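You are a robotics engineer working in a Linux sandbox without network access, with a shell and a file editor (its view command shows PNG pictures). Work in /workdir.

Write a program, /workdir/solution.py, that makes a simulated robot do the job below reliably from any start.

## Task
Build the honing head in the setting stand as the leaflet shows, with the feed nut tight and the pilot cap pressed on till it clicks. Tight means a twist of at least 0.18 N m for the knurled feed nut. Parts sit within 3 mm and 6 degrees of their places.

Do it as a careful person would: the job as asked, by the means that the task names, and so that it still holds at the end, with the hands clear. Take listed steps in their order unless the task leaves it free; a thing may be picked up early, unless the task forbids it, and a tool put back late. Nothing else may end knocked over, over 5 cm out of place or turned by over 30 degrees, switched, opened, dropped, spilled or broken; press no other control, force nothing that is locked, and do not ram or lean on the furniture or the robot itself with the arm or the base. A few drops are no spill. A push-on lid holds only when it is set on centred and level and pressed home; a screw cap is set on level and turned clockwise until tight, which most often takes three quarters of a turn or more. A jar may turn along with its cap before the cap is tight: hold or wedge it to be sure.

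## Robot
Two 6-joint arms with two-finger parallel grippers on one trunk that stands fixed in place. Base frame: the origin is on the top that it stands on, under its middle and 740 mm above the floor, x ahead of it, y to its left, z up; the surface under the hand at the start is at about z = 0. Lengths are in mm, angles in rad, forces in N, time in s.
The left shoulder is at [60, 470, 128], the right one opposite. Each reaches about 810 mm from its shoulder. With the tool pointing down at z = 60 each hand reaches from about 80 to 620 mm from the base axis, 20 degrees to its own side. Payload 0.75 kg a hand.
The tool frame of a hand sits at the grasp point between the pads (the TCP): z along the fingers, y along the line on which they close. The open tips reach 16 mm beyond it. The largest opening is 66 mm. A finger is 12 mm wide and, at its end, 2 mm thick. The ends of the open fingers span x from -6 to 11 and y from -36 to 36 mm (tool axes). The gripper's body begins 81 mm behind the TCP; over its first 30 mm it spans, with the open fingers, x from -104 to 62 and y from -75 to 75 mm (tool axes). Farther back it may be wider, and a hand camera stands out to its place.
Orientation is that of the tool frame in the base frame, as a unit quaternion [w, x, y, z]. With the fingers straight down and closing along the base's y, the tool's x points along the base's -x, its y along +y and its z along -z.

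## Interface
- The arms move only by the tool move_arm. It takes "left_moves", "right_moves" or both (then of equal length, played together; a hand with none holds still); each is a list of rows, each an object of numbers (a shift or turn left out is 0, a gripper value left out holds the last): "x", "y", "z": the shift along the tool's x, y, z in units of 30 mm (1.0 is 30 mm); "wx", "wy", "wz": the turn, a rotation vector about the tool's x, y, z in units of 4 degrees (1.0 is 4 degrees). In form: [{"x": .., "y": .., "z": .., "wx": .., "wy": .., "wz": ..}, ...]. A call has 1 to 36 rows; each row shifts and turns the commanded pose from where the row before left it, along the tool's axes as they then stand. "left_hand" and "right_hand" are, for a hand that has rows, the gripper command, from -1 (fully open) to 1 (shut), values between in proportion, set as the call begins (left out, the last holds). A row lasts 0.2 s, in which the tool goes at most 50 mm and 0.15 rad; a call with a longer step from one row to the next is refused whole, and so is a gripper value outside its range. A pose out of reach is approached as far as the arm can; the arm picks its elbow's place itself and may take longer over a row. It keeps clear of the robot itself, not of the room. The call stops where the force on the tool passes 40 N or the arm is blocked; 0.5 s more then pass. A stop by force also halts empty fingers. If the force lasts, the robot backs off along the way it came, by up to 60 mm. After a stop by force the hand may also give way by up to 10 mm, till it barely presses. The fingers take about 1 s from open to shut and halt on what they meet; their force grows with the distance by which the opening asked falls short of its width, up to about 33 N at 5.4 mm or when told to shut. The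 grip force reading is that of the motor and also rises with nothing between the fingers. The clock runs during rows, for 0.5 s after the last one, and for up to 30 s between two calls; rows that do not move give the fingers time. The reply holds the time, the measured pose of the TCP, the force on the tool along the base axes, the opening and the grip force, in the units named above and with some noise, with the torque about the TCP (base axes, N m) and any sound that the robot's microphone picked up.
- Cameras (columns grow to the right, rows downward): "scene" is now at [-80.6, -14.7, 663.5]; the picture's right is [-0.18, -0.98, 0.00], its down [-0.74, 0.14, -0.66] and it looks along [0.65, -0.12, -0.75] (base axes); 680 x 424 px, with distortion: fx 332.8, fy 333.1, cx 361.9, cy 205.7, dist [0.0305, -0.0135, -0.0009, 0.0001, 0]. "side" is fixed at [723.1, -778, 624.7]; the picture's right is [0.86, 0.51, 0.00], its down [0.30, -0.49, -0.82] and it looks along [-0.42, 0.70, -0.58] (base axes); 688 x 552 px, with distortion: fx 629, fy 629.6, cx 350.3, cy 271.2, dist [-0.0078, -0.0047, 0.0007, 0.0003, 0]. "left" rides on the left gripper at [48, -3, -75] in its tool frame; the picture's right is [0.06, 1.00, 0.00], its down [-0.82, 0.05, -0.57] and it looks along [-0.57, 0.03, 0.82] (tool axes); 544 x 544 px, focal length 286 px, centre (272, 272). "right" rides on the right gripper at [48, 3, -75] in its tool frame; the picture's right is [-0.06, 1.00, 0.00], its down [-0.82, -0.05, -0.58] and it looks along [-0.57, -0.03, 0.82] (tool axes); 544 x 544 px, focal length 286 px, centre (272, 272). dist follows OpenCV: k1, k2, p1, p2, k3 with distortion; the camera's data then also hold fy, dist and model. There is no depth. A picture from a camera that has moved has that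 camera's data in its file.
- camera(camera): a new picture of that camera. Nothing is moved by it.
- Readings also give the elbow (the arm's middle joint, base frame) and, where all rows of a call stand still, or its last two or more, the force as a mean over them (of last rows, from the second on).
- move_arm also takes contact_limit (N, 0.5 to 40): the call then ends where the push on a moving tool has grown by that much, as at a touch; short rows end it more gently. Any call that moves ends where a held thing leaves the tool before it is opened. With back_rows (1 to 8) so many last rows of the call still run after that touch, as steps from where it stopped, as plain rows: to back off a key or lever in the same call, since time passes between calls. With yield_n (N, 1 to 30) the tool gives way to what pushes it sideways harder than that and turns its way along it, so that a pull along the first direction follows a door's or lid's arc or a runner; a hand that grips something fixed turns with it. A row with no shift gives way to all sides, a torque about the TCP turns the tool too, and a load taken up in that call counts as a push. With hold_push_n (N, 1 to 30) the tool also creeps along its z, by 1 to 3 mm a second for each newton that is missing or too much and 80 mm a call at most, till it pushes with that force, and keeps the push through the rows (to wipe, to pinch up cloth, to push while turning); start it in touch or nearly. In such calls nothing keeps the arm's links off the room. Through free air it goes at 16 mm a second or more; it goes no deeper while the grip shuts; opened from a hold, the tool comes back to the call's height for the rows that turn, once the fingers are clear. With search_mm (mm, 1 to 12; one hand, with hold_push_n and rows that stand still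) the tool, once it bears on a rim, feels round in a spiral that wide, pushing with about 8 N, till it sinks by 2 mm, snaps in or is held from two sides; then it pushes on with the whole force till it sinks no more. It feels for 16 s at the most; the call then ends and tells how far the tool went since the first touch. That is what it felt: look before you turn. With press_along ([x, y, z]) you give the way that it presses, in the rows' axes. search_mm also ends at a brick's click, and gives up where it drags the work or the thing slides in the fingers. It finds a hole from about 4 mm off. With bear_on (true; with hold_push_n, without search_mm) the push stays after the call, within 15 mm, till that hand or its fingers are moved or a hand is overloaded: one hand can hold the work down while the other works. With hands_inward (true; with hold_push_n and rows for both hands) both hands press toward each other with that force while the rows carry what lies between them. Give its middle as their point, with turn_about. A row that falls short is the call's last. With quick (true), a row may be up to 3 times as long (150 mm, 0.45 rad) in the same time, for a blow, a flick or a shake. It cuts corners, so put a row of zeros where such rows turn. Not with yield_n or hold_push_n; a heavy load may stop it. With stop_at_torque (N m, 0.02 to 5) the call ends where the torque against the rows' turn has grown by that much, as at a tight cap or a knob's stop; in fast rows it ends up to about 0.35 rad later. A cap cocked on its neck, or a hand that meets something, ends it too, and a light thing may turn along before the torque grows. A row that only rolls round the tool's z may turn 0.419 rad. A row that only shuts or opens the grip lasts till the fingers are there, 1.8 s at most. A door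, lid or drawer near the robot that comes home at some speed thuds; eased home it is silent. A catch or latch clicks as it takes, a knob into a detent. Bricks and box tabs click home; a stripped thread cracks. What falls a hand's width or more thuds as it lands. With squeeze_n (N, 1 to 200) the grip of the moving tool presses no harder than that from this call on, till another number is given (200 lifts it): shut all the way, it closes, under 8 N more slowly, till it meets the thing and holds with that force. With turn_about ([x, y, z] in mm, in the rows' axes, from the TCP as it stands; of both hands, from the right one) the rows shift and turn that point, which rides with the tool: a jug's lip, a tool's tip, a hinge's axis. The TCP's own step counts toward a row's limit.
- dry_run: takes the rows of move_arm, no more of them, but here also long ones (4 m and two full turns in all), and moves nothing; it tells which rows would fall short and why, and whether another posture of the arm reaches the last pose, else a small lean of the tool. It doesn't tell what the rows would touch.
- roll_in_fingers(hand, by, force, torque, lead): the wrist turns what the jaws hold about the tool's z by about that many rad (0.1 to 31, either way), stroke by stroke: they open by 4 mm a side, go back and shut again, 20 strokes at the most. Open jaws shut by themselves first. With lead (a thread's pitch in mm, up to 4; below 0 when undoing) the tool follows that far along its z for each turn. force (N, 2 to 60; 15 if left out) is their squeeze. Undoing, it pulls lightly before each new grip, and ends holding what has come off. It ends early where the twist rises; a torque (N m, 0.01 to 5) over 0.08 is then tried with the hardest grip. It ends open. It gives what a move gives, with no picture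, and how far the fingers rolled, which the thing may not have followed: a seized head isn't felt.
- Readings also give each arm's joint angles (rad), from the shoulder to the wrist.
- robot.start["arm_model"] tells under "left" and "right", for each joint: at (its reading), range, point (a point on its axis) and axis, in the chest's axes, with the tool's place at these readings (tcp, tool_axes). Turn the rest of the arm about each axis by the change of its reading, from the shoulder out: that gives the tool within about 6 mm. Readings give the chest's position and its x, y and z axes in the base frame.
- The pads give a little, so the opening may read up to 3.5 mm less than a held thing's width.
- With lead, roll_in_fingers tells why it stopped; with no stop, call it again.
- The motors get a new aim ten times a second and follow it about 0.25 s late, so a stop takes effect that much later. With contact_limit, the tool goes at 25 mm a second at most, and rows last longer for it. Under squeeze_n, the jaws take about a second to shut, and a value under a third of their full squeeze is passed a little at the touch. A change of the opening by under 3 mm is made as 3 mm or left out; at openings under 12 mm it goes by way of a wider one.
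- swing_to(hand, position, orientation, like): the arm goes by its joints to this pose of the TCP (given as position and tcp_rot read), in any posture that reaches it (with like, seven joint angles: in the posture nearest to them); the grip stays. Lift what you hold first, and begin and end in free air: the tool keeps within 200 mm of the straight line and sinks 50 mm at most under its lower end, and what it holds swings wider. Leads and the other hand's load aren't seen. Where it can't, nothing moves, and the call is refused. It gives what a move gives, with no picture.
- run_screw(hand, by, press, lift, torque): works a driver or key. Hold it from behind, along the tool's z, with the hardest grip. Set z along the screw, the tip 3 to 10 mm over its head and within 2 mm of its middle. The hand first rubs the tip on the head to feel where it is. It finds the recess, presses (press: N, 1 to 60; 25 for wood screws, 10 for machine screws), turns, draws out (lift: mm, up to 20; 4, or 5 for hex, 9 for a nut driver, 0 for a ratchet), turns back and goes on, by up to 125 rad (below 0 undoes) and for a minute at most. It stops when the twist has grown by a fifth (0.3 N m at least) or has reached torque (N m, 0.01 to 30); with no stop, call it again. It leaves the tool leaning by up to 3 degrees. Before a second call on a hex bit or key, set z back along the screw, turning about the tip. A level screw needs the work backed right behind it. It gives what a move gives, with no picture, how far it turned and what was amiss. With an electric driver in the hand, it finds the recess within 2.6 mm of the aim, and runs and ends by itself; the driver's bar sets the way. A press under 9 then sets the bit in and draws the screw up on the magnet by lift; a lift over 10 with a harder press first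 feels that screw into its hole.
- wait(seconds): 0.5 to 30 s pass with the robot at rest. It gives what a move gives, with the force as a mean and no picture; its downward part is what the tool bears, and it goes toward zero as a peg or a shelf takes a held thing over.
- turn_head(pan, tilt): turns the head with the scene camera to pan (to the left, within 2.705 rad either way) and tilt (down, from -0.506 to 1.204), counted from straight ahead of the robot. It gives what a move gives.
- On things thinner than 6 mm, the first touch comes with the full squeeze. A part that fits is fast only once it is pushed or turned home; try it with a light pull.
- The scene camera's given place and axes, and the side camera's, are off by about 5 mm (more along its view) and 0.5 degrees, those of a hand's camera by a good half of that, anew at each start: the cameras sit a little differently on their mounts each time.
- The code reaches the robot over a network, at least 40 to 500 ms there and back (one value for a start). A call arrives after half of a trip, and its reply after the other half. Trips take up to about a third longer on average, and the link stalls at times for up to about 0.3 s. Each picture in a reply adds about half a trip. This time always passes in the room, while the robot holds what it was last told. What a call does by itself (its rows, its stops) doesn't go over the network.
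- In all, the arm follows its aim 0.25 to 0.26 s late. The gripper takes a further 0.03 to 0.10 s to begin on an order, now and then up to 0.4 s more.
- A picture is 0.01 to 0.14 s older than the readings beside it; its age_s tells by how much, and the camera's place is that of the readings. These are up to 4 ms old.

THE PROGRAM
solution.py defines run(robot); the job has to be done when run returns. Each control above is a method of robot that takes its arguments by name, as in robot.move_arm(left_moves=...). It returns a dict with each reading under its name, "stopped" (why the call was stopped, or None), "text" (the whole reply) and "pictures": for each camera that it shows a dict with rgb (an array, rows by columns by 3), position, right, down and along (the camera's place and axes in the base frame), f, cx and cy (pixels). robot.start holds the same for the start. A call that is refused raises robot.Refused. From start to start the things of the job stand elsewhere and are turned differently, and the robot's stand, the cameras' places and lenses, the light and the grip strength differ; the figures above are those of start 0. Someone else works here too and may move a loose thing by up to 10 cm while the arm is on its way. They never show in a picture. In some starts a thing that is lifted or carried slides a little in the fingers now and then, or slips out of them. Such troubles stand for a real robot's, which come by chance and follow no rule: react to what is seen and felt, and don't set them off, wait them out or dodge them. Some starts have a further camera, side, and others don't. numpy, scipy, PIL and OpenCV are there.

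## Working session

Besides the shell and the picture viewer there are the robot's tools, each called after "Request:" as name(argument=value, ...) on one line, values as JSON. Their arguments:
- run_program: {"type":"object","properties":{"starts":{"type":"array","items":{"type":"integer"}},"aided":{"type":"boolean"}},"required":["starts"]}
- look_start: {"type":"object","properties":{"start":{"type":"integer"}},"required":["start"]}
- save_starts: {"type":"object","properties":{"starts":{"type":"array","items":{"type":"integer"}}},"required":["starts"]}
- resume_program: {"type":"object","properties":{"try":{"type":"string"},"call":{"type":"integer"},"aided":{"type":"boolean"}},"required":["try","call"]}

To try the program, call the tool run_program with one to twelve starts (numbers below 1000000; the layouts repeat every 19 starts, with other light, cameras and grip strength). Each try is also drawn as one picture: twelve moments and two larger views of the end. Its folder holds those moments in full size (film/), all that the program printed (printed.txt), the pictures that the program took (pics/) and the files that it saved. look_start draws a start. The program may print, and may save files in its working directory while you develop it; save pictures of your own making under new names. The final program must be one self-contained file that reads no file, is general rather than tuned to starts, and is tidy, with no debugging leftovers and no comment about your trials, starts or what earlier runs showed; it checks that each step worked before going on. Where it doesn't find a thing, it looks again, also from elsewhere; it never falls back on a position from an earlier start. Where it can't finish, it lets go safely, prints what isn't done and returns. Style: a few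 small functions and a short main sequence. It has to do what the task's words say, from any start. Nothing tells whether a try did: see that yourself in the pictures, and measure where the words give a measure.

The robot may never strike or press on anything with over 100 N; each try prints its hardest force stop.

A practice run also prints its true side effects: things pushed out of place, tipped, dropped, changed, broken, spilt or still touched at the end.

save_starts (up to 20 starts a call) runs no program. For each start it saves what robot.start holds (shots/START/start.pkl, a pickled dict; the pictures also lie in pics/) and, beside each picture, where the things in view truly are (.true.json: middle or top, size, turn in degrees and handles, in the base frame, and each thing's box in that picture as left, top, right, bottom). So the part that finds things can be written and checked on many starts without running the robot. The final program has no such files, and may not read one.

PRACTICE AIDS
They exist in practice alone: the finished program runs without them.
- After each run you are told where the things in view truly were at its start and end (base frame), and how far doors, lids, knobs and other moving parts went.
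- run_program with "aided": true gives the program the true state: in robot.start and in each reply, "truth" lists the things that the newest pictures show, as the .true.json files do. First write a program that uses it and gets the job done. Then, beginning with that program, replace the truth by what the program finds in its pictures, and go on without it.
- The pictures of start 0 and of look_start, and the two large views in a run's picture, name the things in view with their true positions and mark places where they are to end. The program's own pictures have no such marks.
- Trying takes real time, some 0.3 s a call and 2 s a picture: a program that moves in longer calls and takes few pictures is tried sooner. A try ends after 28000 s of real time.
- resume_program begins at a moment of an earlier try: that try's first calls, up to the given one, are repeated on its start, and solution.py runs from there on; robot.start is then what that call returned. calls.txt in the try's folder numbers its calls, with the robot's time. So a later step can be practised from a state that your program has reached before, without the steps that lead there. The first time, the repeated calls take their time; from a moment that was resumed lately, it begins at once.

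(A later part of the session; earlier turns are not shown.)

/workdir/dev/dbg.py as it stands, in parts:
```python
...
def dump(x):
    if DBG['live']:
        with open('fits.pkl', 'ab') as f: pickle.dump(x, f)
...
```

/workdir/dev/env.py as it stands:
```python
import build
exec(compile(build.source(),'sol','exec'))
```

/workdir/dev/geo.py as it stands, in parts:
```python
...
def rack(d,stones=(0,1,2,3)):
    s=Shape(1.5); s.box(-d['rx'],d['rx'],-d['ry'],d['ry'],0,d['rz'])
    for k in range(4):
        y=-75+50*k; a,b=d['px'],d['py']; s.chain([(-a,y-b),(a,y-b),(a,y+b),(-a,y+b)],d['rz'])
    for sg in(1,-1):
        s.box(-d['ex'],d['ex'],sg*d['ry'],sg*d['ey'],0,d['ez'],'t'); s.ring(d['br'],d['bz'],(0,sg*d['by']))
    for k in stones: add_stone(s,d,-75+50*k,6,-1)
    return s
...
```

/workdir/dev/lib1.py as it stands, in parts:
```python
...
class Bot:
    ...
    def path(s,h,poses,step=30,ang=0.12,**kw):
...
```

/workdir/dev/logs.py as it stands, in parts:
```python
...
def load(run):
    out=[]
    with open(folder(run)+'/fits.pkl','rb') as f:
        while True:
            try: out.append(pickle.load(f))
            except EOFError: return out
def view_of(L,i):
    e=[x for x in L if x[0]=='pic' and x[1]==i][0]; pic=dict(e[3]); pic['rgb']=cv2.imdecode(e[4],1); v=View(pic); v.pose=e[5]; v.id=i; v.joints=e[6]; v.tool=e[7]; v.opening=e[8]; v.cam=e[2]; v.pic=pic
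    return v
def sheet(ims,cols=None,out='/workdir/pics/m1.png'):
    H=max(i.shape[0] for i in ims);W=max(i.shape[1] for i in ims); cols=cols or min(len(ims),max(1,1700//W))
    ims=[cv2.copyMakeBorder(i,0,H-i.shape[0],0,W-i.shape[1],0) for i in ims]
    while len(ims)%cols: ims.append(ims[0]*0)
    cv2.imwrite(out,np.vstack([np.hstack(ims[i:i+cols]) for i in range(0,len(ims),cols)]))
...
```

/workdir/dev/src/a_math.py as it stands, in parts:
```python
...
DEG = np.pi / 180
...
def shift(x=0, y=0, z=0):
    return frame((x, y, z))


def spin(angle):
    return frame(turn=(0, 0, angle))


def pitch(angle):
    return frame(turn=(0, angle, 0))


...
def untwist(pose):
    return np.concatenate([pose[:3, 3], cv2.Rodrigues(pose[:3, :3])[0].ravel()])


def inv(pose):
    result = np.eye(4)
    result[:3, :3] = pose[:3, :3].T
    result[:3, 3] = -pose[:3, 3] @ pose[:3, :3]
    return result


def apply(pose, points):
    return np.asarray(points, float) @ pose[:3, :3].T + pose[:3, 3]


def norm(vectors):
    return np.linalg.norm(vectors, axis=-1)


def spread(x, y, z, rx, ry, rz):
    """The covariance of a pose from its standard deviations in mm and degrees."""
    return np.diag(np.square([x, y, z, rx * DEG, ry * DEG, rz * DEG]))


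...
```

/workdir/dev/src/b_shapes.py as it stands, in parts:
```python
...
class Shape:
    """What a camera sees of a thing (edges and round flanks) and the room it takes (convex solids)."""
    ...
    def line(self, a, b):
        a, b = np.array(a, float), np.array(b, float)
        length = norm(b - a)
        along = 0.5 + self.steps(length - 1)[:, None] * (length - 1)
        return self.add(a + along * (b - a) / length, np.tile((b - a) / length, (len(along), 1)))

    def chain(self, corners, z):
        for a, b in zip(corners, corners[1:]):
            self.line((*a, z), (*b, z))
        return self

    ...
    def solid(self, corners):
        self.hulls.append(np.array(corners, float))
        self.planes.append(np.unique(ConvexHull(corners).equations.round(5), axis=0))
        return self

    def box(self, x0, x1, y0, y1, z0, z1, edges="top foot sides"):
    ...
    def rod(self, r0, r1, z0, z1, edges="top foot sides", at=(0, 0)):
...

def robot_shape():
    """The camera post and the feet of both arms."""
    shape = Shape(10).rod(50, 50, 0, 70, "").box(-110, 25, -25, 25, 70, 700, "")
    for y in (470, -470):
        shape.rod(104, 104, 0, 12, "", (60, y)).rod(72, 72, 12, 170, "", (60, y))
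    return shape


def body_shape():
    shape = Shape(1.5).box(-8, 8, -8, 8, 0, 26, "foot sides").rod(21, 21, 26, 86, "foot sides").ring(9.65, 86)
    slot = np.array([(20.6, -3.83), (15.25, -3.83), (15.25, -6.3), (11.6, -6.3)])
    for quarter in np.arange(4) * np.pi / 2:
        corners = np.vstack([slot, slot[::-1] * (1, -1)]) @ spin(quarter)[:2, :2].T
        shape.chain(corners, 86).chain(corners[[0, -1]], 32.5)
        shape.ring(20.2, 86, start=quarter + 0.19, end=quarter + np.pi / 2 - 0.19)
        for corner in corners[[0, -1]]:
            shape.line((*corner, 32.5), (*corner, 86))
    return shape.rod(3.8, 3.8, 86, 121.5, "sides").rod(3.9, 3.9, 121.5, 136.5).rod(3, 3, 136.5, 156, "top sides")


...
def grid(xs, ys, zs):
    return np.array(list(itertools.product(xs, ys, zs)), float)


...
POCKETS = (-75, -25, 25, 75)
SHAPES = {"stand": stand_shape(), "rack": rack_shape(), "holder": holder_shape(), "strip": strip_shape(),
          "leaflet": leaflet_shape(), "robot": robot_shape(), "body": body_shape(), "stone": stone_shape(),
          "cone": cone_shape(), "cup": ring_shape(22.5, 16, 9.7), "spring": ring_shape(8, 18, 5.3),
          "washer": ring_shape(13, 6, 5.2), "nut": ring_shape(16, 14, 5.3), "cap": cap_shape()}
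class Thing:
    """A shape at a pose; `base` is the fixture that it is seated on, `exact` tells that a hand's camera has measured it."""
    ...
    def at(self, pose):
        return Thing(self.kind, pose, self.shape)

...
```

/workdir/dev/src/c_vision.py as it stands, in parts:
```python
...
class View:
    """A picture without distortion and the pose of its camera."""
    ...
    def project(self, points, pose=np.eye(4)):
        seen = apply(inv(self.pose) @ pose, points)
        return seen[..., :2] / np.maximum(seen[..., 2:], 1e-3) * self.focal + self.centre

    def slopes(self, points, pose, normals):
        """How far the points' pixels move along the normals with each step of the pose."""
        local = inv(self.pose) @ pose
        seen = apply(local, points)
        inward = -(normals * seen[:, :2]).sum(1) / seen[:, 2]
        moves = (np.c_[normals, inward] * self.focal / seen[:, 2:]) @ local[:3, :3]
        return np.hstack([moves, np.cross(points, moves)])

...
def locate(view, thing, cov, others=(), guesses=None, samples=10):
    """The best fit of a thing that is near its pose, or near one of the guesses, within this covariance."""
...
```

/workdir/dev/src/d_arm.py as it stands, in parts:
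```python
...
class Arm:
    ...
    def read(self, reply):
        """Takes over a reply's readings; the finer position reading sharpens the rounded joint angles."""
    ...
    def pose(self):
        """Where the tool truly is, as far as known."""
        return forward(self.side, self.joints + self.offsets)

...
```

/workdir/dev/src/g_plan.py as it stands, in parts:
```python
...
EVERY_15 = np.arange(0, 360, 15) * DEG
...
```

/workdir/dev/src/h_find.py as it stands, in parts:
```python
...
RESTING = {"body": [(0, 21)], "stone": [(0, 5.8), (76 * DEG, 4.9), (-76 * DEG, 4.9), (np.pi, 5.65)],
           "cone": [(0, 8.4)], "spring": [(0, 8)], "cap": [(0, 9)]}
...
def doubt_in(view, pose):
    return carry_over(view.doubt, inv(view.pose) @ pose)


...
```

```bash
cd /workdir/dev; cp -r src src_021; python3 - <<'E'
import re
p='src/c_vision.py'; s=open(p).read()
s=s.replace('''    def slopes(self, points, pose, normals):
        """How far the points' pixels''','''    def point_at(self, pixel, height):
        """The point at this height that is seen at the pixel."""
        ray = self.pose[:3, :3] @ np.r_[(pixel - self.centre) / self.focal, 1]
        return self.pose[:3, 3] + ray * (height - self.pose[2, 3]) / min(ray[2], -1e-3)

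    def silhouette(self, things, corner=(0, 0), size=None):
        """The pixels that these things cover, in a window of the picture."""
        mask = np.zeros((self.size if size is None else size)[::-1], np.uint8)
        for thing in things:
            for hull in thing.shape.hulls:
                if apply(inv(self.pose) @ thing.pose, hull)[:, 2].max() > 20:
                    pixels = np.clip(self.project(hull, thing.pose) - corner, -2e4, 2e4)
                    cv2.fillConvexPoly(mask, cv2.convexHull(np.round(8 * pixels).astype(np.int32)), 1, shift=3)
        return mask

    def slopes(self, points, pose, normals):
        """How far the points' pixels''')
open(p,'w').write(s)
E
cat > src/h0_colour.py <<'E'


# ---------------------------------------------------------------- spotting things by their colours

HUES = {"stand": (180, 25, 0.1), "spring": (121, 25, 0.15), "washer": (-73, 8, 0.15), "cone": (-56, 9, 0.15),
        "cap": (-33, 11, 0.35), "stone": (-27, 15, 0.1)}
TABLE = grid(range(-60, 641, 20), range(-580, 581, 20), [0])


def ramp(values, low, high):
    return np.clip((values - low) / (high - low), 0, 1)


def evidence_for(view, kind, others):
    """How much each pixel looks like a thing of this kind (0 to 1), apart from what the other things explain."""
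    covered = cv2.dilate(view.silhouette(others + view.blockers), np.ones((3, 3)))
    pixels = np.round(view.project(TABLE)).astype(int)
    columns, rows = pixels[(pixels >= 0).all(1) & (pixels < view.size).all(1)].T
    logs = np.log(cv2.GaussianBlur(np.maximum(view.image, 0), (0, 0), 0.6) + 4)
    table = logs[rows, columns][covered[rows, columns] == 0]
    if len(table) < 10:
        return np.zeros(covered.shape, np.float32)
    red, green, blue = cv2.split(logs - np.median(table[table[:, 1] >= np.percentile(table[:, 1], 90) - 0.5], 0))
    tint = red - green + 0.03 + 1j * (blue - green - 0.06)
    neutral = ramp(np.abs(tint), 0.35, 0.2) * (1 - covered)
    black = neutral * ramp(green, -0.6, -1.1)
    if kind not in HUES:
        return black if kind == "cup" else neutral * np.clip(ramp(blue - red, 0.04, 0.17) + ramp(green, -0.2, -0.6), 0, 1)
    hue, width, least = HUES[kind]
    coloured = np.exp(-0.5 * (np.angle(tint * np.exp(-1j * hue * DEG)) / (width * DEG)) ** 2) * ramp(np.abs(tint), least, 2 * least)
    coloured *= 1 - view.silhouette([thing for thing in others if thing.kind not in FIXTURES])
    return np.maximum(coloured, black if kind == "stone" else 0).astype(np.float32)


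def contrast(view, thing, evidence, reach):
    """How much more evidence lies in the thing's silhouette than round it, where within `reach` pixels it is most."""
    corners, middle = view.project(thing.shape.corners, thing.pose), view.project(thing.middle)
    rim = round(1 + 4 * view.focal / norm(thing.middle - view.pose[:3, 3]))
    corner = np.floor(corners.min(0)) - rim
    size = np.clip(corners.max(0) + rim + 2 - corner, 1, 700).astype(int)
    inside = view.silhouette([thing], corner, size).astype(np.float32)
    ring = cv2.dilate(inside, np.ones((2 * rim + 1,) * 2)) - inside
    window = cv2.warpAffine(evidence, np.c_[np.eye(2), reach - corner], size + 2 * reach)
    scores = cv2.matchTemplate(window, inside / max(inside.sum(), 1) - ring / max(ring.sum(), 1), cv2.TM_CCORR)
    _, score, _, offset = cv2.minMaxLoc(scores)
    return score, thing.at(shift(*view.point_at(middle + offset - reach, thing.middle[2]) - thing.middle) @ thing.pose)


def turns_of(kind):
    """The turns in which a thing may be met, each with the height of its middle."""
    yaws = EVERY_15[:12] if kind in FIXTURES else EVERY_15[:1]
    turns = [(spin(yaw), SHAPES[kind].middle[2]) for yaw in yaws]
    for roll, height in RESTING.get(kind, [])[:1]:
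        turns += [(spin(yaw) @ pitch(-np.pi / 2) @ spin(roll), height) for yaw in EVERY_15]
    return turns


def spot(view, kind, others, count=6):
    """Where on the table things of this kind may be, as (score, thing), the likeliest first."""
    shape, evidence = SHAPES[kind], evidence_for(view, kind, others)
    scale = view.focal / norm(view.point_at(view.centre, 0) - view.pose[:3, 3])
    width = scale * np.prod(np.ptp(shape.corners, axis=0)[:2]) ** 0.5 / 3
    blobs = cv2.GaussianBlur(evidence, (0, 0), width) - cv2.GaussianBlur(evidence, (0, 0), 2.5 * width)
    peaks = np.argwhere((blobs > 0.02) & (blobs == cv2.dilate(blobs, np.ones((int(3 * width) | 1,) * 2))))[:, ::-1]
    peaks = [pixel for pixel in peaks if norm(TABLE - view.point_at(pixel, shape.middle[2]) * (1, 1, 0)).min() < 20]
    found = []
    for pixel in sorted(peaks, key=lambda pixel: -blobs[pixel[1], pixel[0]])[:count]:
        things = (Thing(kind, shift(*view.point_at(pixel, height)) @ turn @ shift(*-shape.middle)) for turn, height in turns_of(kind))
        found.append(max((contrast(view, thing, evidence, int(2 * width + 2)) for thing in things), key=lambda each: each[0]))
    return sorted(found, key=lambda each: -each[0])


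FIXTURES = ("stand", "rack", "strip", "holder")
E
cat > s1.py <<'E'
from logs import *
RUNS=['21_0']+['22_%d'%s for s in (14,5,10,4,17,1,11,13,16)]+['23_%d'%s for s in (21,22,25,26,27,28,31,34,37,19)]
def scenes(first=True):
    import os
    if not os.path.exists('scenes.pkl'):
        out=[]
        for r in RUNS:
            L=load(r); ids=[x[1] for x in L if x[0]=='pic' and x[2]=='scene']
            for i in (ids[:3] if r.startswith('23') else ids[:1]):
                out.append((r,i,[x for x in L if x[0]=='pic' and x[1]==i],[x[2] for x in L if x[0]=='true' and x[1]==i][0]))
        pickle.dump(out,open('scenes.pkl','wb'))
    for r,i,L,tr in pickle.load(open('scenes.pkl','rb')):
        if not first or not r.startswith('23') or i==3: yield r,view_of(L,i),tr
def true_of(tr,k):
    st=[t['centre'] for t in tr if 'stone' in t['name']]; rack=np.mean(st,0)*[1,1,0]
    if k=='rack': return rack+(0,0,13)
    if k=='stand': return rack+(30,-240,22)
    if k=='holder': return np.array([rack[0]+110,100,16])
    if k=='strip':
        w=[t['centre'] for t in tr if 'washer' in t['name']][0]; return np.array([rack[0]+110,rack[1]-480,12])
    t=[t for t in tr if k in t['name']]
    return np.array(t[0]['centre']) if t else np.full(3,np.nan)
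def locate_leaflet(v,others):
    guesses=[shift(x,y) for x in (400,480,560,640,720) for y in (-300,-150,0,150,300)]
    return locate(v,Thing('leaflet',guesses[0]),spread(35,70,1,0.3,0.3,7)+0*v.doubt,others,guesses,samples=6)
if __name__=='__main__':
  for r,v,tr in scenes():
    t0=time.process_time()
    others=[Thing('robot',np.eye(4))]; f=locate_leaflet(v,others); lf=Thing('leaflet',f.pose); others.append(lf)
    s='%-6s lf %.2f %s'%(r,f.score,(lf.middle-true_of(tr,'leaflet'))[:2].round().astype(int))
    for k in ('stand','rack','strip','holder','cap','spring','cone','washer','cup','body','nut'):
        c=spot(v,k,others); e=norm((c[0][1].middle-true_of(tr,k))[:2]) if c else 999
        s+=' |%s %.2f/%.2f %2d%s'%(k[:2],c[0][0] if c else 0,c[1][0] if len(c)>1 else 0,e,'L' if c and c[0][1].pose[2,2]<0.5 else '*' if c and c[0][1].pose[0,0]<0.99 else ' ')
        if c: others.append(c[0][1])
        if k=='rack': others+=[Thing('stone',c[0][1].pose@shift(0,y,6)@spin(np.pi)) for y in POCKETS]
    print(s,'%.1f'%(time.process_time()-t0))
E
OMP_NUM_THREADS=1 python3 s1.py
```

```text
21_0   lf 0.00 [-9223372036854775808 -9223372036854775808] |st 0.00/0.00 999  |ra 0.41/0.35 467* |st 0.35/0.33 527  |ho 0.32/0.18 402* |ca 0.00/0.00 999  |sp 0.14/0.10 287L |co 0.00/0.00 999  |wa 0.00/0.00 999  |cu 0.20/0.14 401  |bo 0.44/0.21 801L |nu 0.31/0.30 414  0.6
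22_14  lf 0.00 [-9223372036854775808 -9223372036854775808] |st 0.00/0.00 999  |ra 0.34/0.33 400  |st 0.36/0.30 445* |ho 0.39/0.08 672* |ca 0.00/0.00 999  |sp 0.00/0.00 999  |co 0.00/0.00 999  |wa 0.00/0.00 999  |cu 0.32/0.09 574  |bo 0.31/0.29 517L |nu 0.22/0.21 806  0.4
22_5   lf 0.00 [-9223372036854775808 -9223372036854775808] |st 0.00/0.00 999  |ra 0.34/0.09 700  |st 0.48/0.47 419  |ho 0.21/0.15 744* |ca 0.00/0.00 999  |sp 0.00/0.00 999  |co 0.00/0.00 999  |wa 0.00/0.00 999  |cu 0.20/0.18 306  |bo 0.32/0.31 749L |nu 0.27/0.26 783  0.5
22_10  lf 0.00 [-9223372036854775808 -9223372036854775808] |st 0.00/0.00 999  |ra 0.36/0.22 710* |st 0.30/0.25 490* |ho 0.18/0.17 628* |ca 0.00/0.00 999  |sp 0.00/0.00 999  |co 0.00/0.00 999  |wa 0.00/0.00 999  |cu 0.28/0.15 497  |bo 0.33/0.32 462L |nu 0.24/0.20 1063  0.4
22_4   lf 0.00 [-9223372036854775808 -9223372036854775808] |st 0.00/0.00 999  |ra 0.39/0.19 403  |st 0.12/0.12 695* |ho 0.07/0.07 453* |ca 0.03/0.00 228L |sp 0.00/0.00 999  |co 0.01/0.01  7  |wa 0.00/0.00 999  |cu 0.45/0.15 585  |bo 0.46/0.45 515L |nu 0.40/0.26 313  0.5
22_17  lf 0.00 [-110 -171] |st 0.00/0.00 999  |ra 0.40/0.35 500* |st 0.35/0.35 345* |ho 0.17/0.12 628* |ca 0.00/0.00 999  |sp 0.00/0.00 999  |co 0.00/0.00 999  |wa 0.00/0.00 999  |cu 0.14/0.12 654  |bo 0.18/0.11 841L |nu 0.22/0.20 432  0.5
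22_1   lf 0.00 [-9223372036854775808 -9223372036854775808] |st 0.00/0.00 999  |ra 0.30/0.16 700* |st 0.23/0.19 403* |ho 0.22/0.19 629* |ca 0.00/0.00 999  |sp 0.02/0.02 782L |co 0.01/0.00 272L |wa 0.00/0.00 999  |cu 0.20/0.13 1072  |bo 0.33/0.33 540L |nu 0.25/0.10 612  0.5
22_11  lf 0.00 [-130  -87] |st 0.00/0.00 999  |ra 0.11/0.08 544* |st 0.10/0.09 376  |ho 0.06/0.02 384* |ca 0.00/0.00 999  |sp 0.00/0.00 999  |co 0.00/0.00 999  |wa 0.00/0.00 999  |cu 0.13/0.07 620  |bo 0.58/0.38 320  |nu 0.12/0.08 547  0.4
22_13  lf 0.00 [-9223372036854775808 -9223372036854775808] |st 0.00/0.00 999  |ra 0.32/0.31 472* |st 0.32/0.27 442  |ho 0.23/0.21 450* |ca 0.00/0.00 999  |sp 0.00/0.00 999  |co 0.02/0.00 719L |wa 0.00/0.00 999  |cu 0.18/0.15 678  |bo 0.23/0.21 418L |nu 0.50/0.35 535  0.5
22_16  lf 0.00 [-9223372036854775808 -9223372036854775808] |st 0.00/0.00 999  |ra 0.40/0.16 412* |st 0.31/0.30 508* |ho 0.51/0.11 728  |ca 0.00/0.00 999  |sp 0.00/0.00 999  |co 0.00/0.00 999  |wa 0.00/0.00 999  |cu 0.48/0.46 439  |bo 0.38/0.31 673L |nu 0.28/0.21 709  0.4
23_21  lf 0.00 [-9223372036854775808 -9223372036854775808] |st 0.00/0.00 999  |ra 0.34/0.30 727  |st 0.48/0.46 429  |ho 0.43/0.25 282* |ca 0.68/0.00  3L |sp 0.07/0.00 521L |co 0.00/0.00 999  |wa 0.00/0.00 999  |cu 0.44/0.37 291  |bo 0.30/0.30 721L |nu 0.39/0.16 907  0.5
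23_22  lf 0.00 [-154  -51] |st 0.00/0.00 999  |ra 0.40/0.34 480* |st 0.36/0.10 423* |ho 0.17/0.10 691* |ca 0.00/0.00 999  |sp 0.00/0.00 999  |co 0.69/0.50 673  |wa 0.08/0.07 1040  |cu 0.10/0.08 514  |bo 0.17/0.09 562L |nu 0.20/0.13 651  0.6
23_25  lf 0.00 [-9223372036854775808 -9223372036854775808] |st 0.00/0.00 999  |ra 0.43/0.09 715  |st 0.48/0.48 494  |ho 0.19/0.10 755* |ca 0.00/0.00 999  |sp 0.00/0.00 999  |co 0.00/0.00 999  |wa 0.00/0.00 999  |cu 0.21/0.14 432  |bo 0.34/0.33 448L |nu 0.29/0.17 865  0.5
23_26  lf 0.00 [-9223372036854775808 -9223372036854775808] |st 0.00/0.00 999  |ra 0.35/0.09 745* |st 0.33/0.19 526  |ho 0.29/0.20 542* |ca 0.00/0.00 999  |sp 0.06/0.06 483  |co 0.00/0.00 999  |wa 0.00/0.00 999  |cu 0.27/0.13 366  |bo 0.39/0.37 484L |nu 0.54/0.44 279  0.6
23_27  lf 0.00 [-9223372036854775808 -9223372036854775808] |st 0.00/0.00 999  |ra 0.31/0.30 376* |st 0.32/0.11 414* |ho 0.14/0.12 599* |ca 0.00/0.00 999  |sp 0.00/0.00 999  |co 0.00/0.00 999  |wa 0.00/0.00 999  |cu 0.09/0.05 476  |bo 0.30/0.28 643L |nu 0.08/0.06 654  0.4
23_28  lf 0.00 [-9223372036854775808 -9223372036854775808] |st 0.00/0.00 999  |ra 0.34/0.33 736* |st 0.43/0.21 516* |ho 0.19/0.15 500  |ca 0.00/0.00 999  |sp 0.11/0.10 434  |co 0.00/0.00 999  |wa 0.00/0.00 999  |cu 0.15/0.11 462  |bo 0.48/0.35 385L |nu 0.47/0.39 572  0.6
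23_31  lf 0.00 [-9223372036854775808 -9223372036854775808] |st 0.00/0.00 999  |ra 0.41/0.35 466* |st 0.39/0.37 901  |ho 0.44/0.25 706* |ca 0.00/0.00 999  |sp 0.09/0.00 282  |co 0.50/0.45 740L |wa 0.00/0.00 999  |cu 0.40/0.22 286  |bo 0.45/0.44 653L |nu 0.44/0.38 952  0.5
23_34  lf 0.00 [-9223372036854775808 -9223372036854775808] |st 0.00/0.00 999  |ra 0.31/0.16 723* |st 0.21/0.16 378* |ho 0.15/0.10 574* |ca 0.00/0.00 999  |sp 0.00/0.00 999  |co 0.00/0.00 999  |wa 0.00/0.00 999  |cu 0.16/0.07 894  |bo 0.29/0.28 798L |nu 0.17/0.14 399  0.4
23_37  lf 0.00 [-9223372036854775808 -9223372036854775808] |st 0.00/0.00 999  |ra 0.33/0.09 702  |st 0.48/0.48 416  |ho 0.17/0.16 745* |ca 0.00/0.00 999  |sp 0.00/0.00 999  |co 0.00/0.00 999  |wa 0.00/0.00 999  |cu 0.19/0.10 288  |bo 0.31/0.28 660L |nu 0.20/0.17 594  0.5
23_19  lf 0.00 [-9223372036854775808 -9223372036854775808] |st 0.00/0.00 999  |ra 0.38/0.34 402  |st 0.33/0.27 536  |ho 0.16/0.16 662* |ca 0.00/0.00 999  |sp 0.25/0.24 539L |co 0.00/0.00 999  |wa 0.00/0.00 999  |cu 0.16/0.12 401  |bo 0.39/0.32 830L |nu 0.42/0.28 385  0.6/workdir/dev/s1.py:30: RuntimeWarning: invalid value encountered in cast
  s='%-6s lf %.2f %s'%(r,f.score,(lf.middle-true_of(tr,'leaflet'))[:2].round().astype(int))
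```

```bash
cd /workdir/dev; cat > s2.py <<'E'
from logs import *
st=pickle.load(open('/workdir/shots/0/start.pkl','rb')); v=View(st['pictures']['side'])
im=v.image[:,:,::-1].clip(0,255).astype(np.uint8); im=cv2.resize(im,None,fx=1.5,fy=1.5,interpolation=cv2.INTER_CUBIC)
for x in range(-200,51,50):
    for z in range(0,701,100):
        p=(v.project(np.array([x,0,z]))+.5)*1.5; cv2.circle(im,tuple(p.astype(int).tolist()),2,(0,255,0) if x else (0,0,255),-1)
cv2.imwrite('/workdir/pics/m1.png',im[:600,:700])
E
OMP_NUM_THREADS=1 python3 s2.py
```

```text
(no output)
```

View /workdir/pics/m1.png

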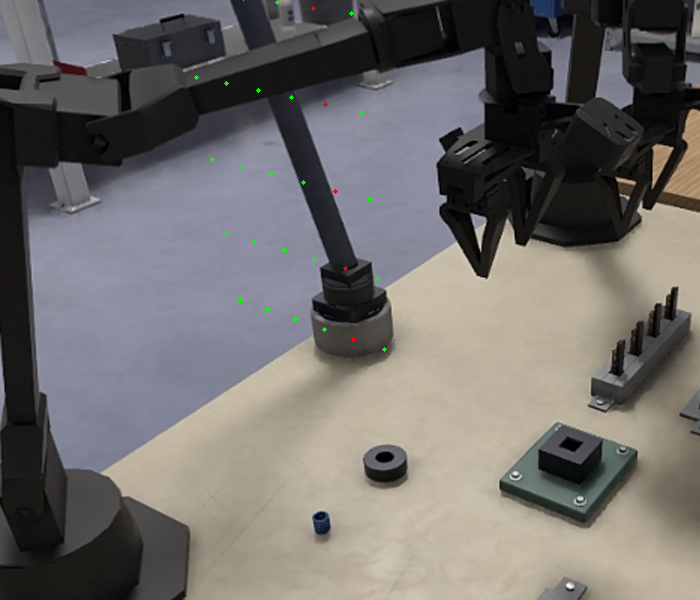

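```bash
cd /workdir/dev; python3 - <<'E'
p='src/b_shapes.py'; s=open(p).read()
a=s.index('def robot_shape'); b=s.index('def body_shape')
s=s[:a]+'''def robot_shape():
    """The camera post and the feet of both arms, with the room that the robot keeps round them."""
    shape = Shape(10).rod(52, 52, 0, 70, "").box(-34, 34, -34, 34, 70, 110, "")
    shape.solid([(x + lean, y, z) for x in (-28, 28) for y in (-26, 26) for lean, z in ((0, 105), (-120, 500))])
    for y in (470, -470):
        shape.rod(106, 106, 0, 12, "", (60, y)).rod(76, 76, 12, 170, "", (60, y)).box(-150, 0, y - 60, y + 60, 0, 75, "")
    return shape


'''+s[b:]
open(p,'w').write(s)
E
sed -i 's/.round().astype(int))$/.round())/' s1.py; OMP_NUM_THREADS=1 python3 s1.py
```

```text
21_0   lf 0.60 [nan nan] |st 0.61/0.00  3  |ra 0.76/0.75  2  |st 0.81/0.49  6  |ho 0.85/0.41 11  |ca 0.52/0.00  5L |sp 0.60/0.20  4  |co 0.77/0.77 18L |wa 0.61/0.00 16  |cu 0.72/0.30  4  |bo 0.58/0.53  9  |nu 0.84/0.53  5  0.8
22_14  lf 0.49 [nan nan] |st 0.63/0.00  9  |ra 0.85/0.84  6  |st 0.81/0.37  9  |ho 0.86/0.57 39  |ca 0.64/0.04  9L |sp 0.52/0.19 11L |co 0.73/0.16 10  |wa 0.50/0.00  8  |cu 0.76/0.16  7  |bo 0.64/0.44  8L |nu 0.74/0.16  6  0.7
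22_5   lf 0.37 [nan nan] |st 0.62/0.00 10  |ra 0.82/0.82  8  |st 0.83/0.82 12  |ho 0.86/0.47 46  |ca 0.60/0.06 14L |sp 0.55/0.16  8  |co 0.28/0.10  8  |wa 0.32/0.00  8  |cu 0.51/0.32  9  |bo 0.68/0.44 19  |nu 0.78/0.14  8  0.8
22_10  lf 0.50 [nan nan] |st 0.62/0.00  5  |ra 0.78/0.47  5  |st 0.72/0.32  7  |ho 0.73/0.30 14  |ca 0.64/0.05  5L |sp 0.55/0.22  5L |co 0.67/0.13 21L |wa 0.58/0.00  6  |cu 0.35/0.33  7  |bo 0.69/0.35 13  |nu 0.76/0.15  3  0.8
22_4   lf 0.41 [nan nan] |st 0.60/0.00 11  |ra 0.79/0.77  5  |st 0.79/0.39  6  |ho 0.74/0.41 37  |ca 0.52/0.02  2  |sp 0.73/0.20  2  |co 0.29/0.17  5  |wa 0.45/0.00  8  |cu 0.77/0.19  8  |bo 0.73/0.45  5  |nu 0.77/0.20  3  0.8
22_17  lf 0.61 [216. 436.] |st 0.64/0.30  6  |ra 0.88/0.86  5  |st 0.83/0.50  2  |ho 0.87/0.40 18  |ca 0.63/0.14  1L |sp 0.63/0.19  3L |co 0.70/0.30  6  |wa 0.67/0.23 14  |cu 0.76/0.31  2  |bo 0.51/0.41  2  |nu 0.79/0.43  4  0.9
22_1   lf 0.45 [nan nan] |st 0.60/0.00  7  |ra 0.71/0.53  7  |st 0.79/0.29 10  |ho 0.85/0.36 17  |ca 0.56/0.03  9L |sp 0.45/0.05 13L |co 0.75/0.17  6  |wa 0.55/0.00 24  |cu 0.81/0.08  8  |bo 0.33/0.32 510L |nu 0.73/0.37  9  0.9
22_11  lf 0.55 [-22.  15.] |st 0.66/0.00 13  |ra 0.79/0.74 20  |st 0.78/0.29 11  |ho 0.89/0.38 15  |ca 0.71/0.07 12  |sp 0.69/0.08 14  |co 0.79/0.79 11  |wa 0.64/0.00 13  |cu 0.82/0.13 17  |bo 0.70/0.44 11  |nu 0.81/0.25 12  0.8
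22_13  lf 0.52 [nan nan] |st 0.61/0.00  9  |ra 0.70/0.51  9  |st 0.81/0.41 13  |ho 0.86/0.45 23  |ca 0.59/0.04  9L |sp 0.56/0.30  9L |co 0.72/0.12 12  |wa 0.37/0.00 27  |cu 0.81/0.19 10  |bo 0.69/0.37  7  |nu 0.82/0.39 11  0.9
22_16  lf 0.40 [nan nan] |st 0.60/0.00  9  |ra 0.80/0.76  3  |st 0.76/0.26  8  |ho 0.82/0.30 44  |ca 0.50/0.06 12L |sp 0.51/0.06  7  |co 0.71/0.71 11  |wa 0.66/0.00  1  |cu 0.69/0.09  9  |bo 0.44/0.43 376L |nu 0.76/0.43  9  0.8
23_21  lf 0.50 [nan nan] |st 0.65/0.00  4  |ra 0.84/0.82  8  |st 0.83/0.26  5  |ho 0.89/0.40 48  |ca 0.68/0.04  3L |sp 0.59/0.20  4  |co 0.72/0.12  4  |wa 0.63/0.00 18  |cu 0.84/0.25  2  |bo 0.59/0.47  5  |nu 0.81/0.13  7  0.9
23_22  lf 0.54 [-28.   0.] |st 0.64/0.00  2  |ra 0.80/0.52  5  |st 0.80/0.54  4  |ho 0.60/0.35 60  |ca 0.67/0.07  0L |sp 0.61/0.21  2L |co 0.75/0.47  4  |wa 0.61/0.06 19  |cu 0.78/0.34  4  |bo 0.38/0.36 496L |nu 0.70/0.49  3  0.9
23_25  lf 0.50 [nan nan] |st 0.64/0.00  5  |ra 0.74/0.74  5  |st 0.82/0.32  7  |ho 0.88/0.41 19  |ca 0.65/0.04  2L |sp 0.55/0.21 10L |co 0.72/0.71  4  |wa 0.66/0.00 23  |cu 0.81/0.27  5  |bo 0.60/0.34  2  |nu 0.85/0.14  2  0.9
23_26  lf 0.58 [nan nan] |st 0.59/0.00 10  |ra 0.69/0.48 11  |st 0.78/0.42 14  |ho 0.86/0.47  9  |ca 0.59/0.05 16L |sp 0.60/0.13  9L |co 0.72/0.18 14  |wa 0.54/0.00 11  |cu 0.75/0.27 14  |bo 0.57/0.35 12  |nu 0.74/0.44 15  0.8
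23_27  lf 0.46 [nan nan] |st 0.61/0.00 11  |ra 0.77/0.58 10  |st 0.79/0.28  8  |ho 0.87/0.29 44  |ca 0.53/0.03 13L |sp 0.55/0.16  7  |co 0.72/0.14  8  |wa 0.62/0.00  4  |cu 0.35/0.12  9  |bo 0.57/0.45 14  |nu 0.78/0.15  9  0.8
23_28  lf 0.69 [nan nan] |st 0.51/0.00  5  |ra 0.80/0.79  6  |st 0.80/0.28  4  |ho 0.86/0.28 17  |ca 0.64/0.04  9L |sp 0.59/0.13  4L |co 0.72/0.14 11L |wa 0.54/0.00 11  |cu 0.70/0.11  6  |bo 0.52/0.38 334L |nu 0.64/0.40  6  0.9
23_31  lf 0.47 [nan nan] |st 0.62/0.00  4  |ra 0.81/0.81  6  |st 0.82/0.81 12  |ho 0.83/0.34 17  |ca 0.55/0.03  7L |sp 0.53/0.14  9L |co 0.69/0.35  7  |wa 0.32/0.00 19  |cu 0.80/0.36 10  |bo 0.67/0.36  6  |nu 0.76/0.40  8  0.8
23_34  lf 0.42 [nan nan] |st 0.57/0.00  6  |ra 0.83/0.82  6  |st 0.78/0.44  9  |ho 0.58/0.40 48  |ca 0.04/0.03 13L |sp 0.55/0.00  6L |co 0.73/0.17  4  |wa 0.54/0.00 10  |cu 0.78/0.30 11  |bo 0.55/0.46  3  |nu 0.79/0.14 10  0.8
23_37  lf 0.34 [nan nan] |st 0.59/0.00  8  |ra 0.85/0.84  4  |st 0.80/0.31  7  |ho 0.84/0.52 39  |ca 0.55/0.03  5L |sp 0.50/0.12  6L |co 0.72/0.13  6  |wa 0.57/0.00  8  |cu 0.35/0.28  4  |bo 0.67/0.47 10  |nu 0.71/0.15  8  0.8
23_19  lf 0.45 [nan nan] |st 0.58/0.00  3  |ra 0.79/0.79  4  |st 0.78/0.41  2  |ho 0.84/0.37 13  |ca 0.51/0.00  4L |sp 0.53/0.24  6L |co 0.63/0.15  9L |wa 0.50/0.00 14  |cu 0.73/0.34  5  |bo 0.59/0.58  7  |nu 0.72/0.47  7  0.8
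```

```bash
cd /workdir/dev; cat > s3.py <<'E'
from s1 import *
want=sys.argv[2:]; ims=[]; K=sys.argv[1]
for r,v,tr in scenes():
    if r not in want: continue
    others=[Thing('robot',np.eye(4))]; f=locate_leaflet(v,others); lf=Thing('leaflet',f.pose); others.append(lf)
    for k in ('stand','rack','strip','holder','cap','spring','cone','washer','cup','body','nut'):
        if k==K: E=evidence_for(v,k,others)
        c=spot(v,k,others)
        if c: others.append(c[0][1])
        if k=='rack': others+=[Thing('stone',c[0][1].pose@shift(0,y,6)@spin(np.pi)) for y in POCKETS]
    x0,x1,y0,y1=140,560,20,330; S=2
    im=cv2.resize(v.image[y0:y1,x0:x1,::-1].clip(0,255).astype(np.uint8),None,fx=S,fy=S,interpolation=cv2.INTER_CUBIC)
    for t in others:
        cs,_=cv2.findContours(cv2.resize(v.silhouette([t])[y0:y1,x0:x1],None,fx=S,fy=S,interpolation=0),cv2.RETR_EXTERNAL,cv2.CHAIN_APPROX_NONE); cv2.drawContours(im,cs,-1,(0,0,255) if t.kind==K else (0,255,0),1)
    ims+=[im,cv2.resize(np.dstack([(E[y0:y1,x0:x1]*255).astype(np.uint8)]*3),None,fx=S,fy=S,interpolation=0)]
sheet(ims,2)
E
OMP_NUM_THREADS=1 python3 s3.py body 22_1 22_16 23_22 23_28
```

```text
(no output)
```

View /workdir/pics/m1.png

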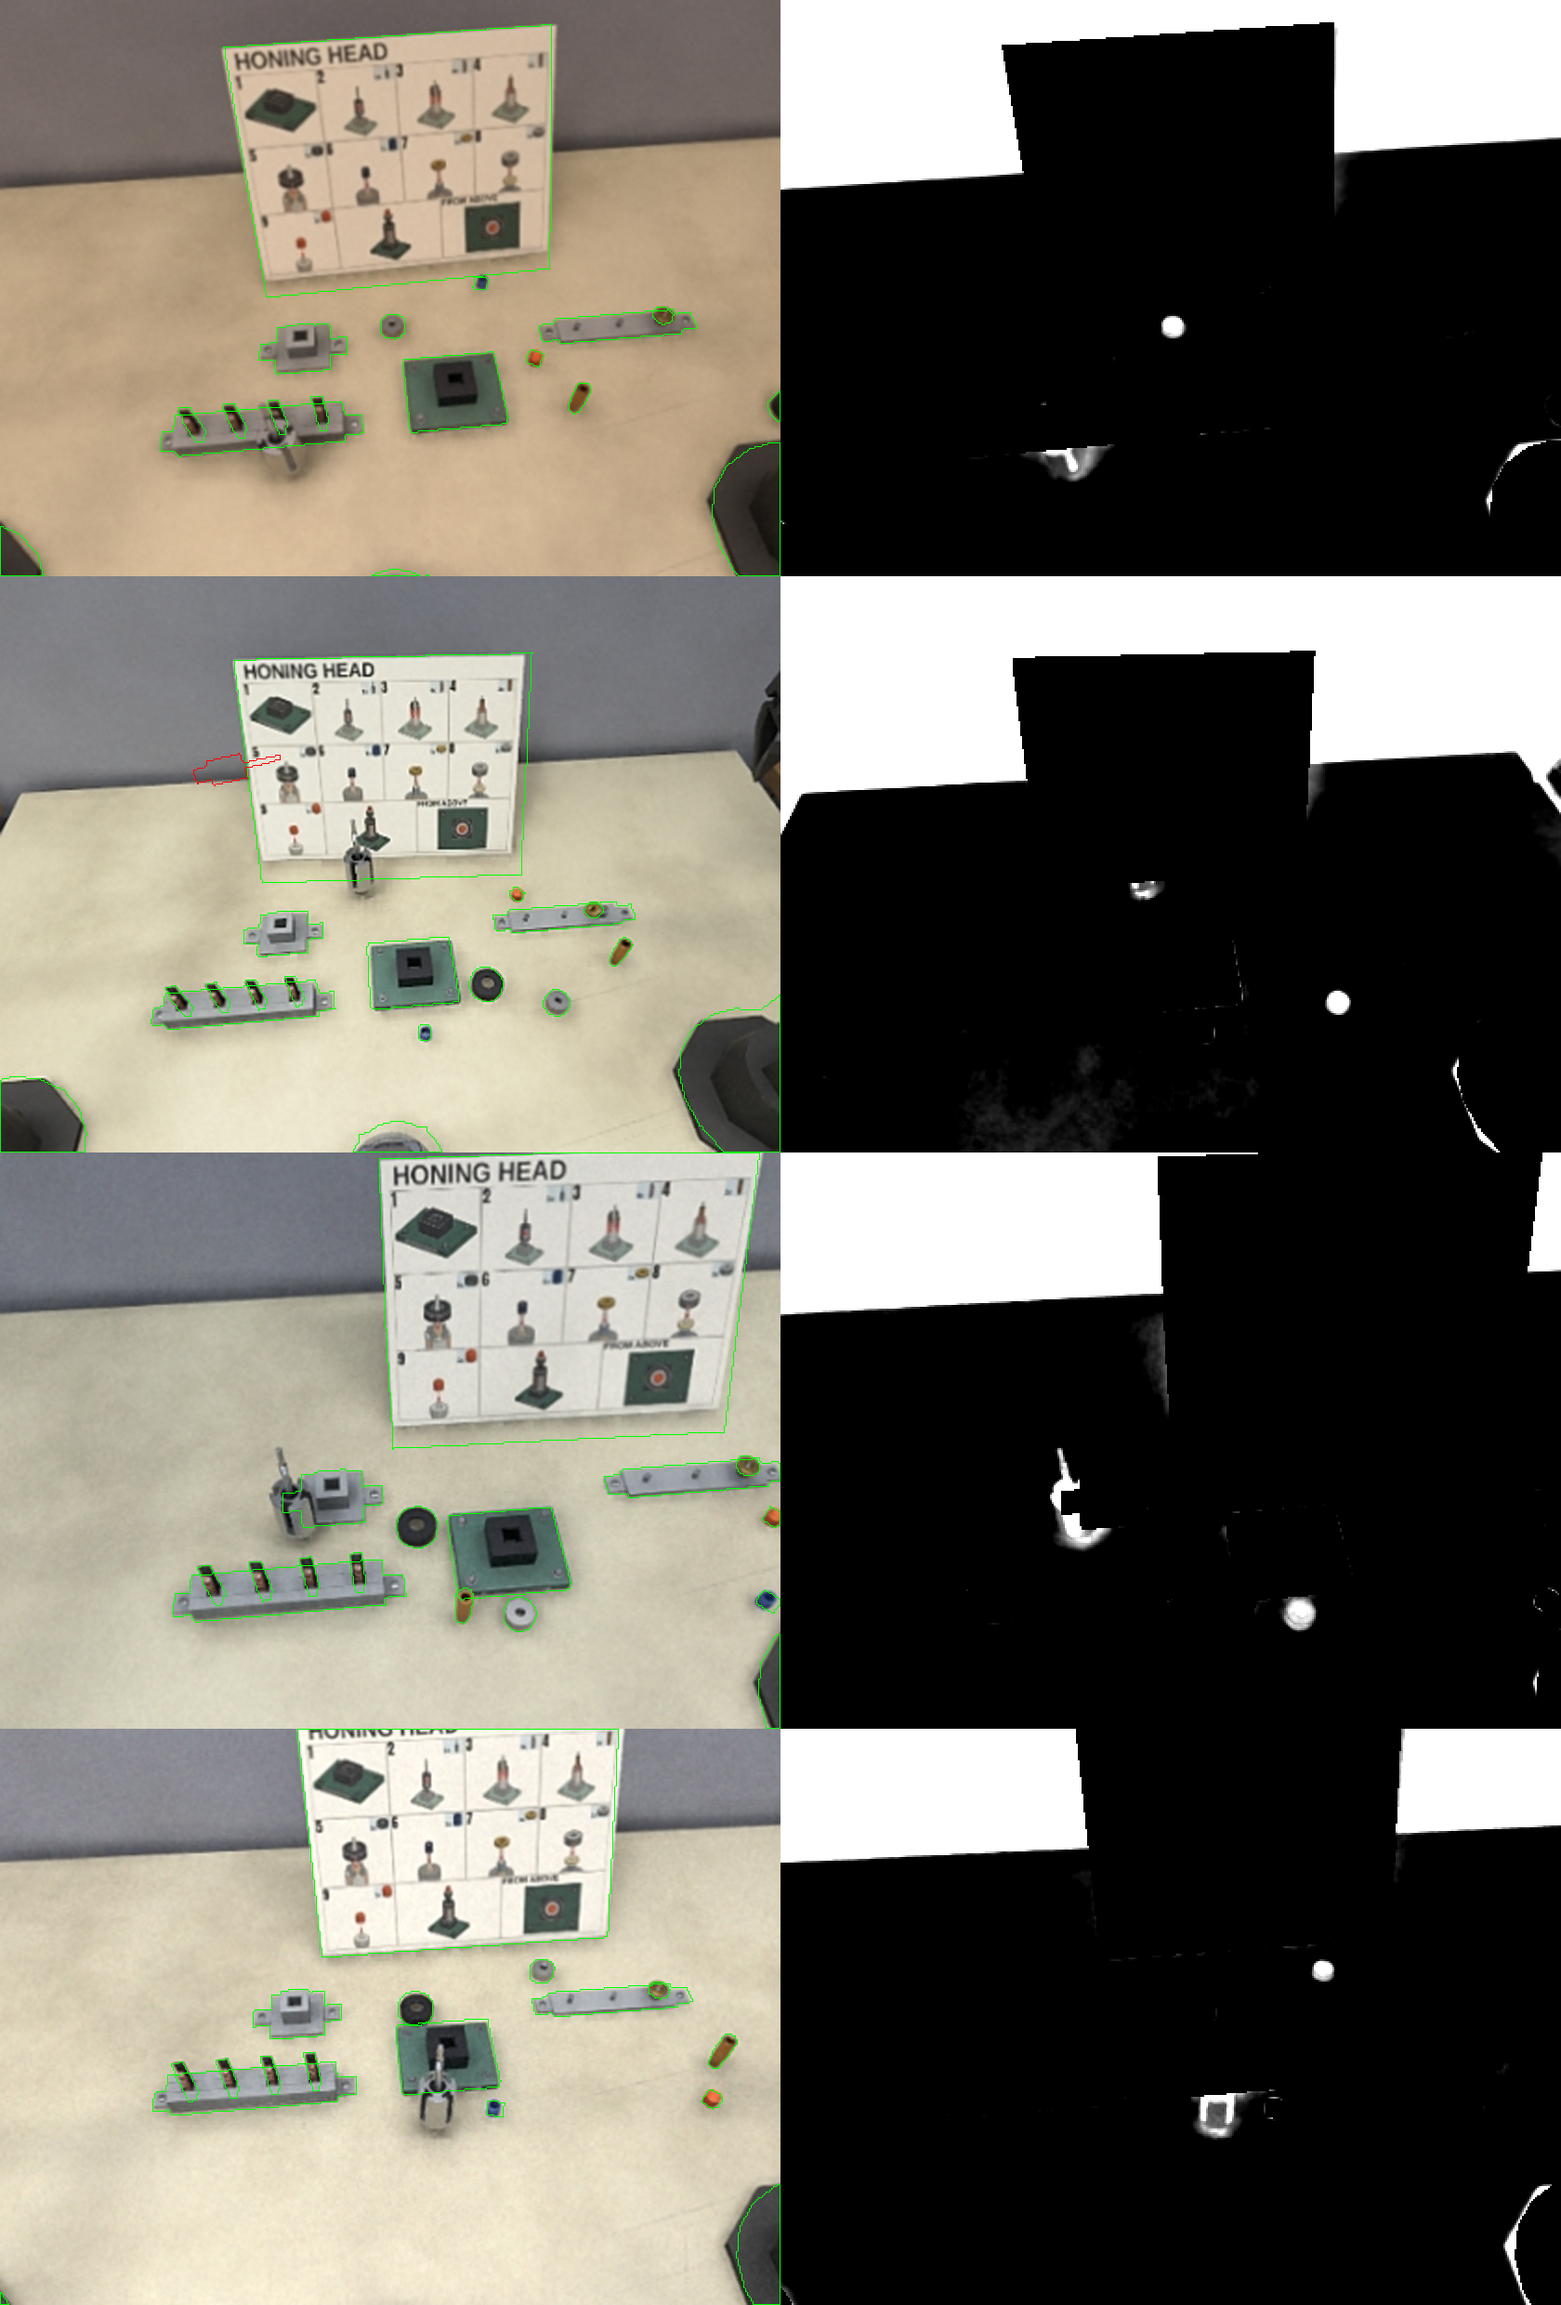

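```bash
cd /workdir/dev; cat > s4.py <<'E'
from s1 import *
LF={0:(688,-166,-96),2:(528,-55,-85),3:(554,-248,-91),4:(483,-57,-87),5:(539,-82,-95),6:(639,19,-96),7:(678,21,-92),8:(537,3,-97),9:(666,-153,-89),10:(648,8,-90),11:(531,-213,-88),12:(612,-4,-89),13:(597,-127,-85),14:(547,-130,-88),15:(457,78,-83),16:(595,-31,-93),17:(510,-129,-92),18:(540,-47,-92)}
def lf_pose(r):
    n=int(r.split('_')[1])%19
    return shift(*LF[n][:2])@spin((LF[n][2]+90)*DEG) if n in LF else None
if __name__=='__main__':
  S=[(v,lf_pose(r)) for r,v,tr in scenes() if lf_pose(r) is not None]
  for x0,z0,x1,z1 in [(-96,2,x,265) for x in (30,38,46,54,62,76,90)]+[(-96,8,46,265),(-90,8,46,265),(-96,2,38,258)]:
    sh=Shape(8).chain([(x0,-210),(x0,210)],z0).chain([(x1,-210),(x1,210)],z1).line((x0,210,z0),(x1,210,z1)).line((x0,-210,z0),(x1,-210,z1))
    F=[(locate(v,Thing('l',p,sh),spread(10,10,1,.3,.3,1)+doubt_in(v,p)),p) for v,p in S]
    print(x0,z0,x1,z1,'%.3f'%np.mean([f.score for f,p in F]),np.median([untwist(inv(p)@f.pose)*[1,1,1,57,57,57] for f,p in F],0))
E
OMP_NUM_THREADS=1 python3 s4.py
```

```text
-96 2 30 265 0.624 [ 9.37  0.36  7.19  0.07 -0.14 -0.12]
-96 2 38 265 0.642 [ 6.98  0.73  3.75  0.09 -0.17  0.1 ]
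-96 2 46 265 0.754 [-1.15  0.74  3.99  0.1   0.12 -0.01]
-96 2 54 265 0.793 [-0.38  0.23  0.75  0.02 -0.15 -0.26]
-96 2 62 265 0.625 [-5.41  0.59 -0.32  0.05 -0.04 -0.34]
-96 2 76 265 0.619 [-15.16   0.33  -2.05   0.05   0.12  -0.16]
-96 2 90 265 0.532 [-13.3   -0.51  -9.95   0.04   0.48  -0.16]
-96 8 46 265 0.686 [ 4.04  0.87  1.81  0.1  -0.12  0.1 ]
-90 8 46 265 0.726 [ 0.38  0.46  3.42  0.07  0.01 -0.14]
-96 2 38 258 0.644 [ 7.65  0.43 11.49  0.04 -0.26 -0.21]
```

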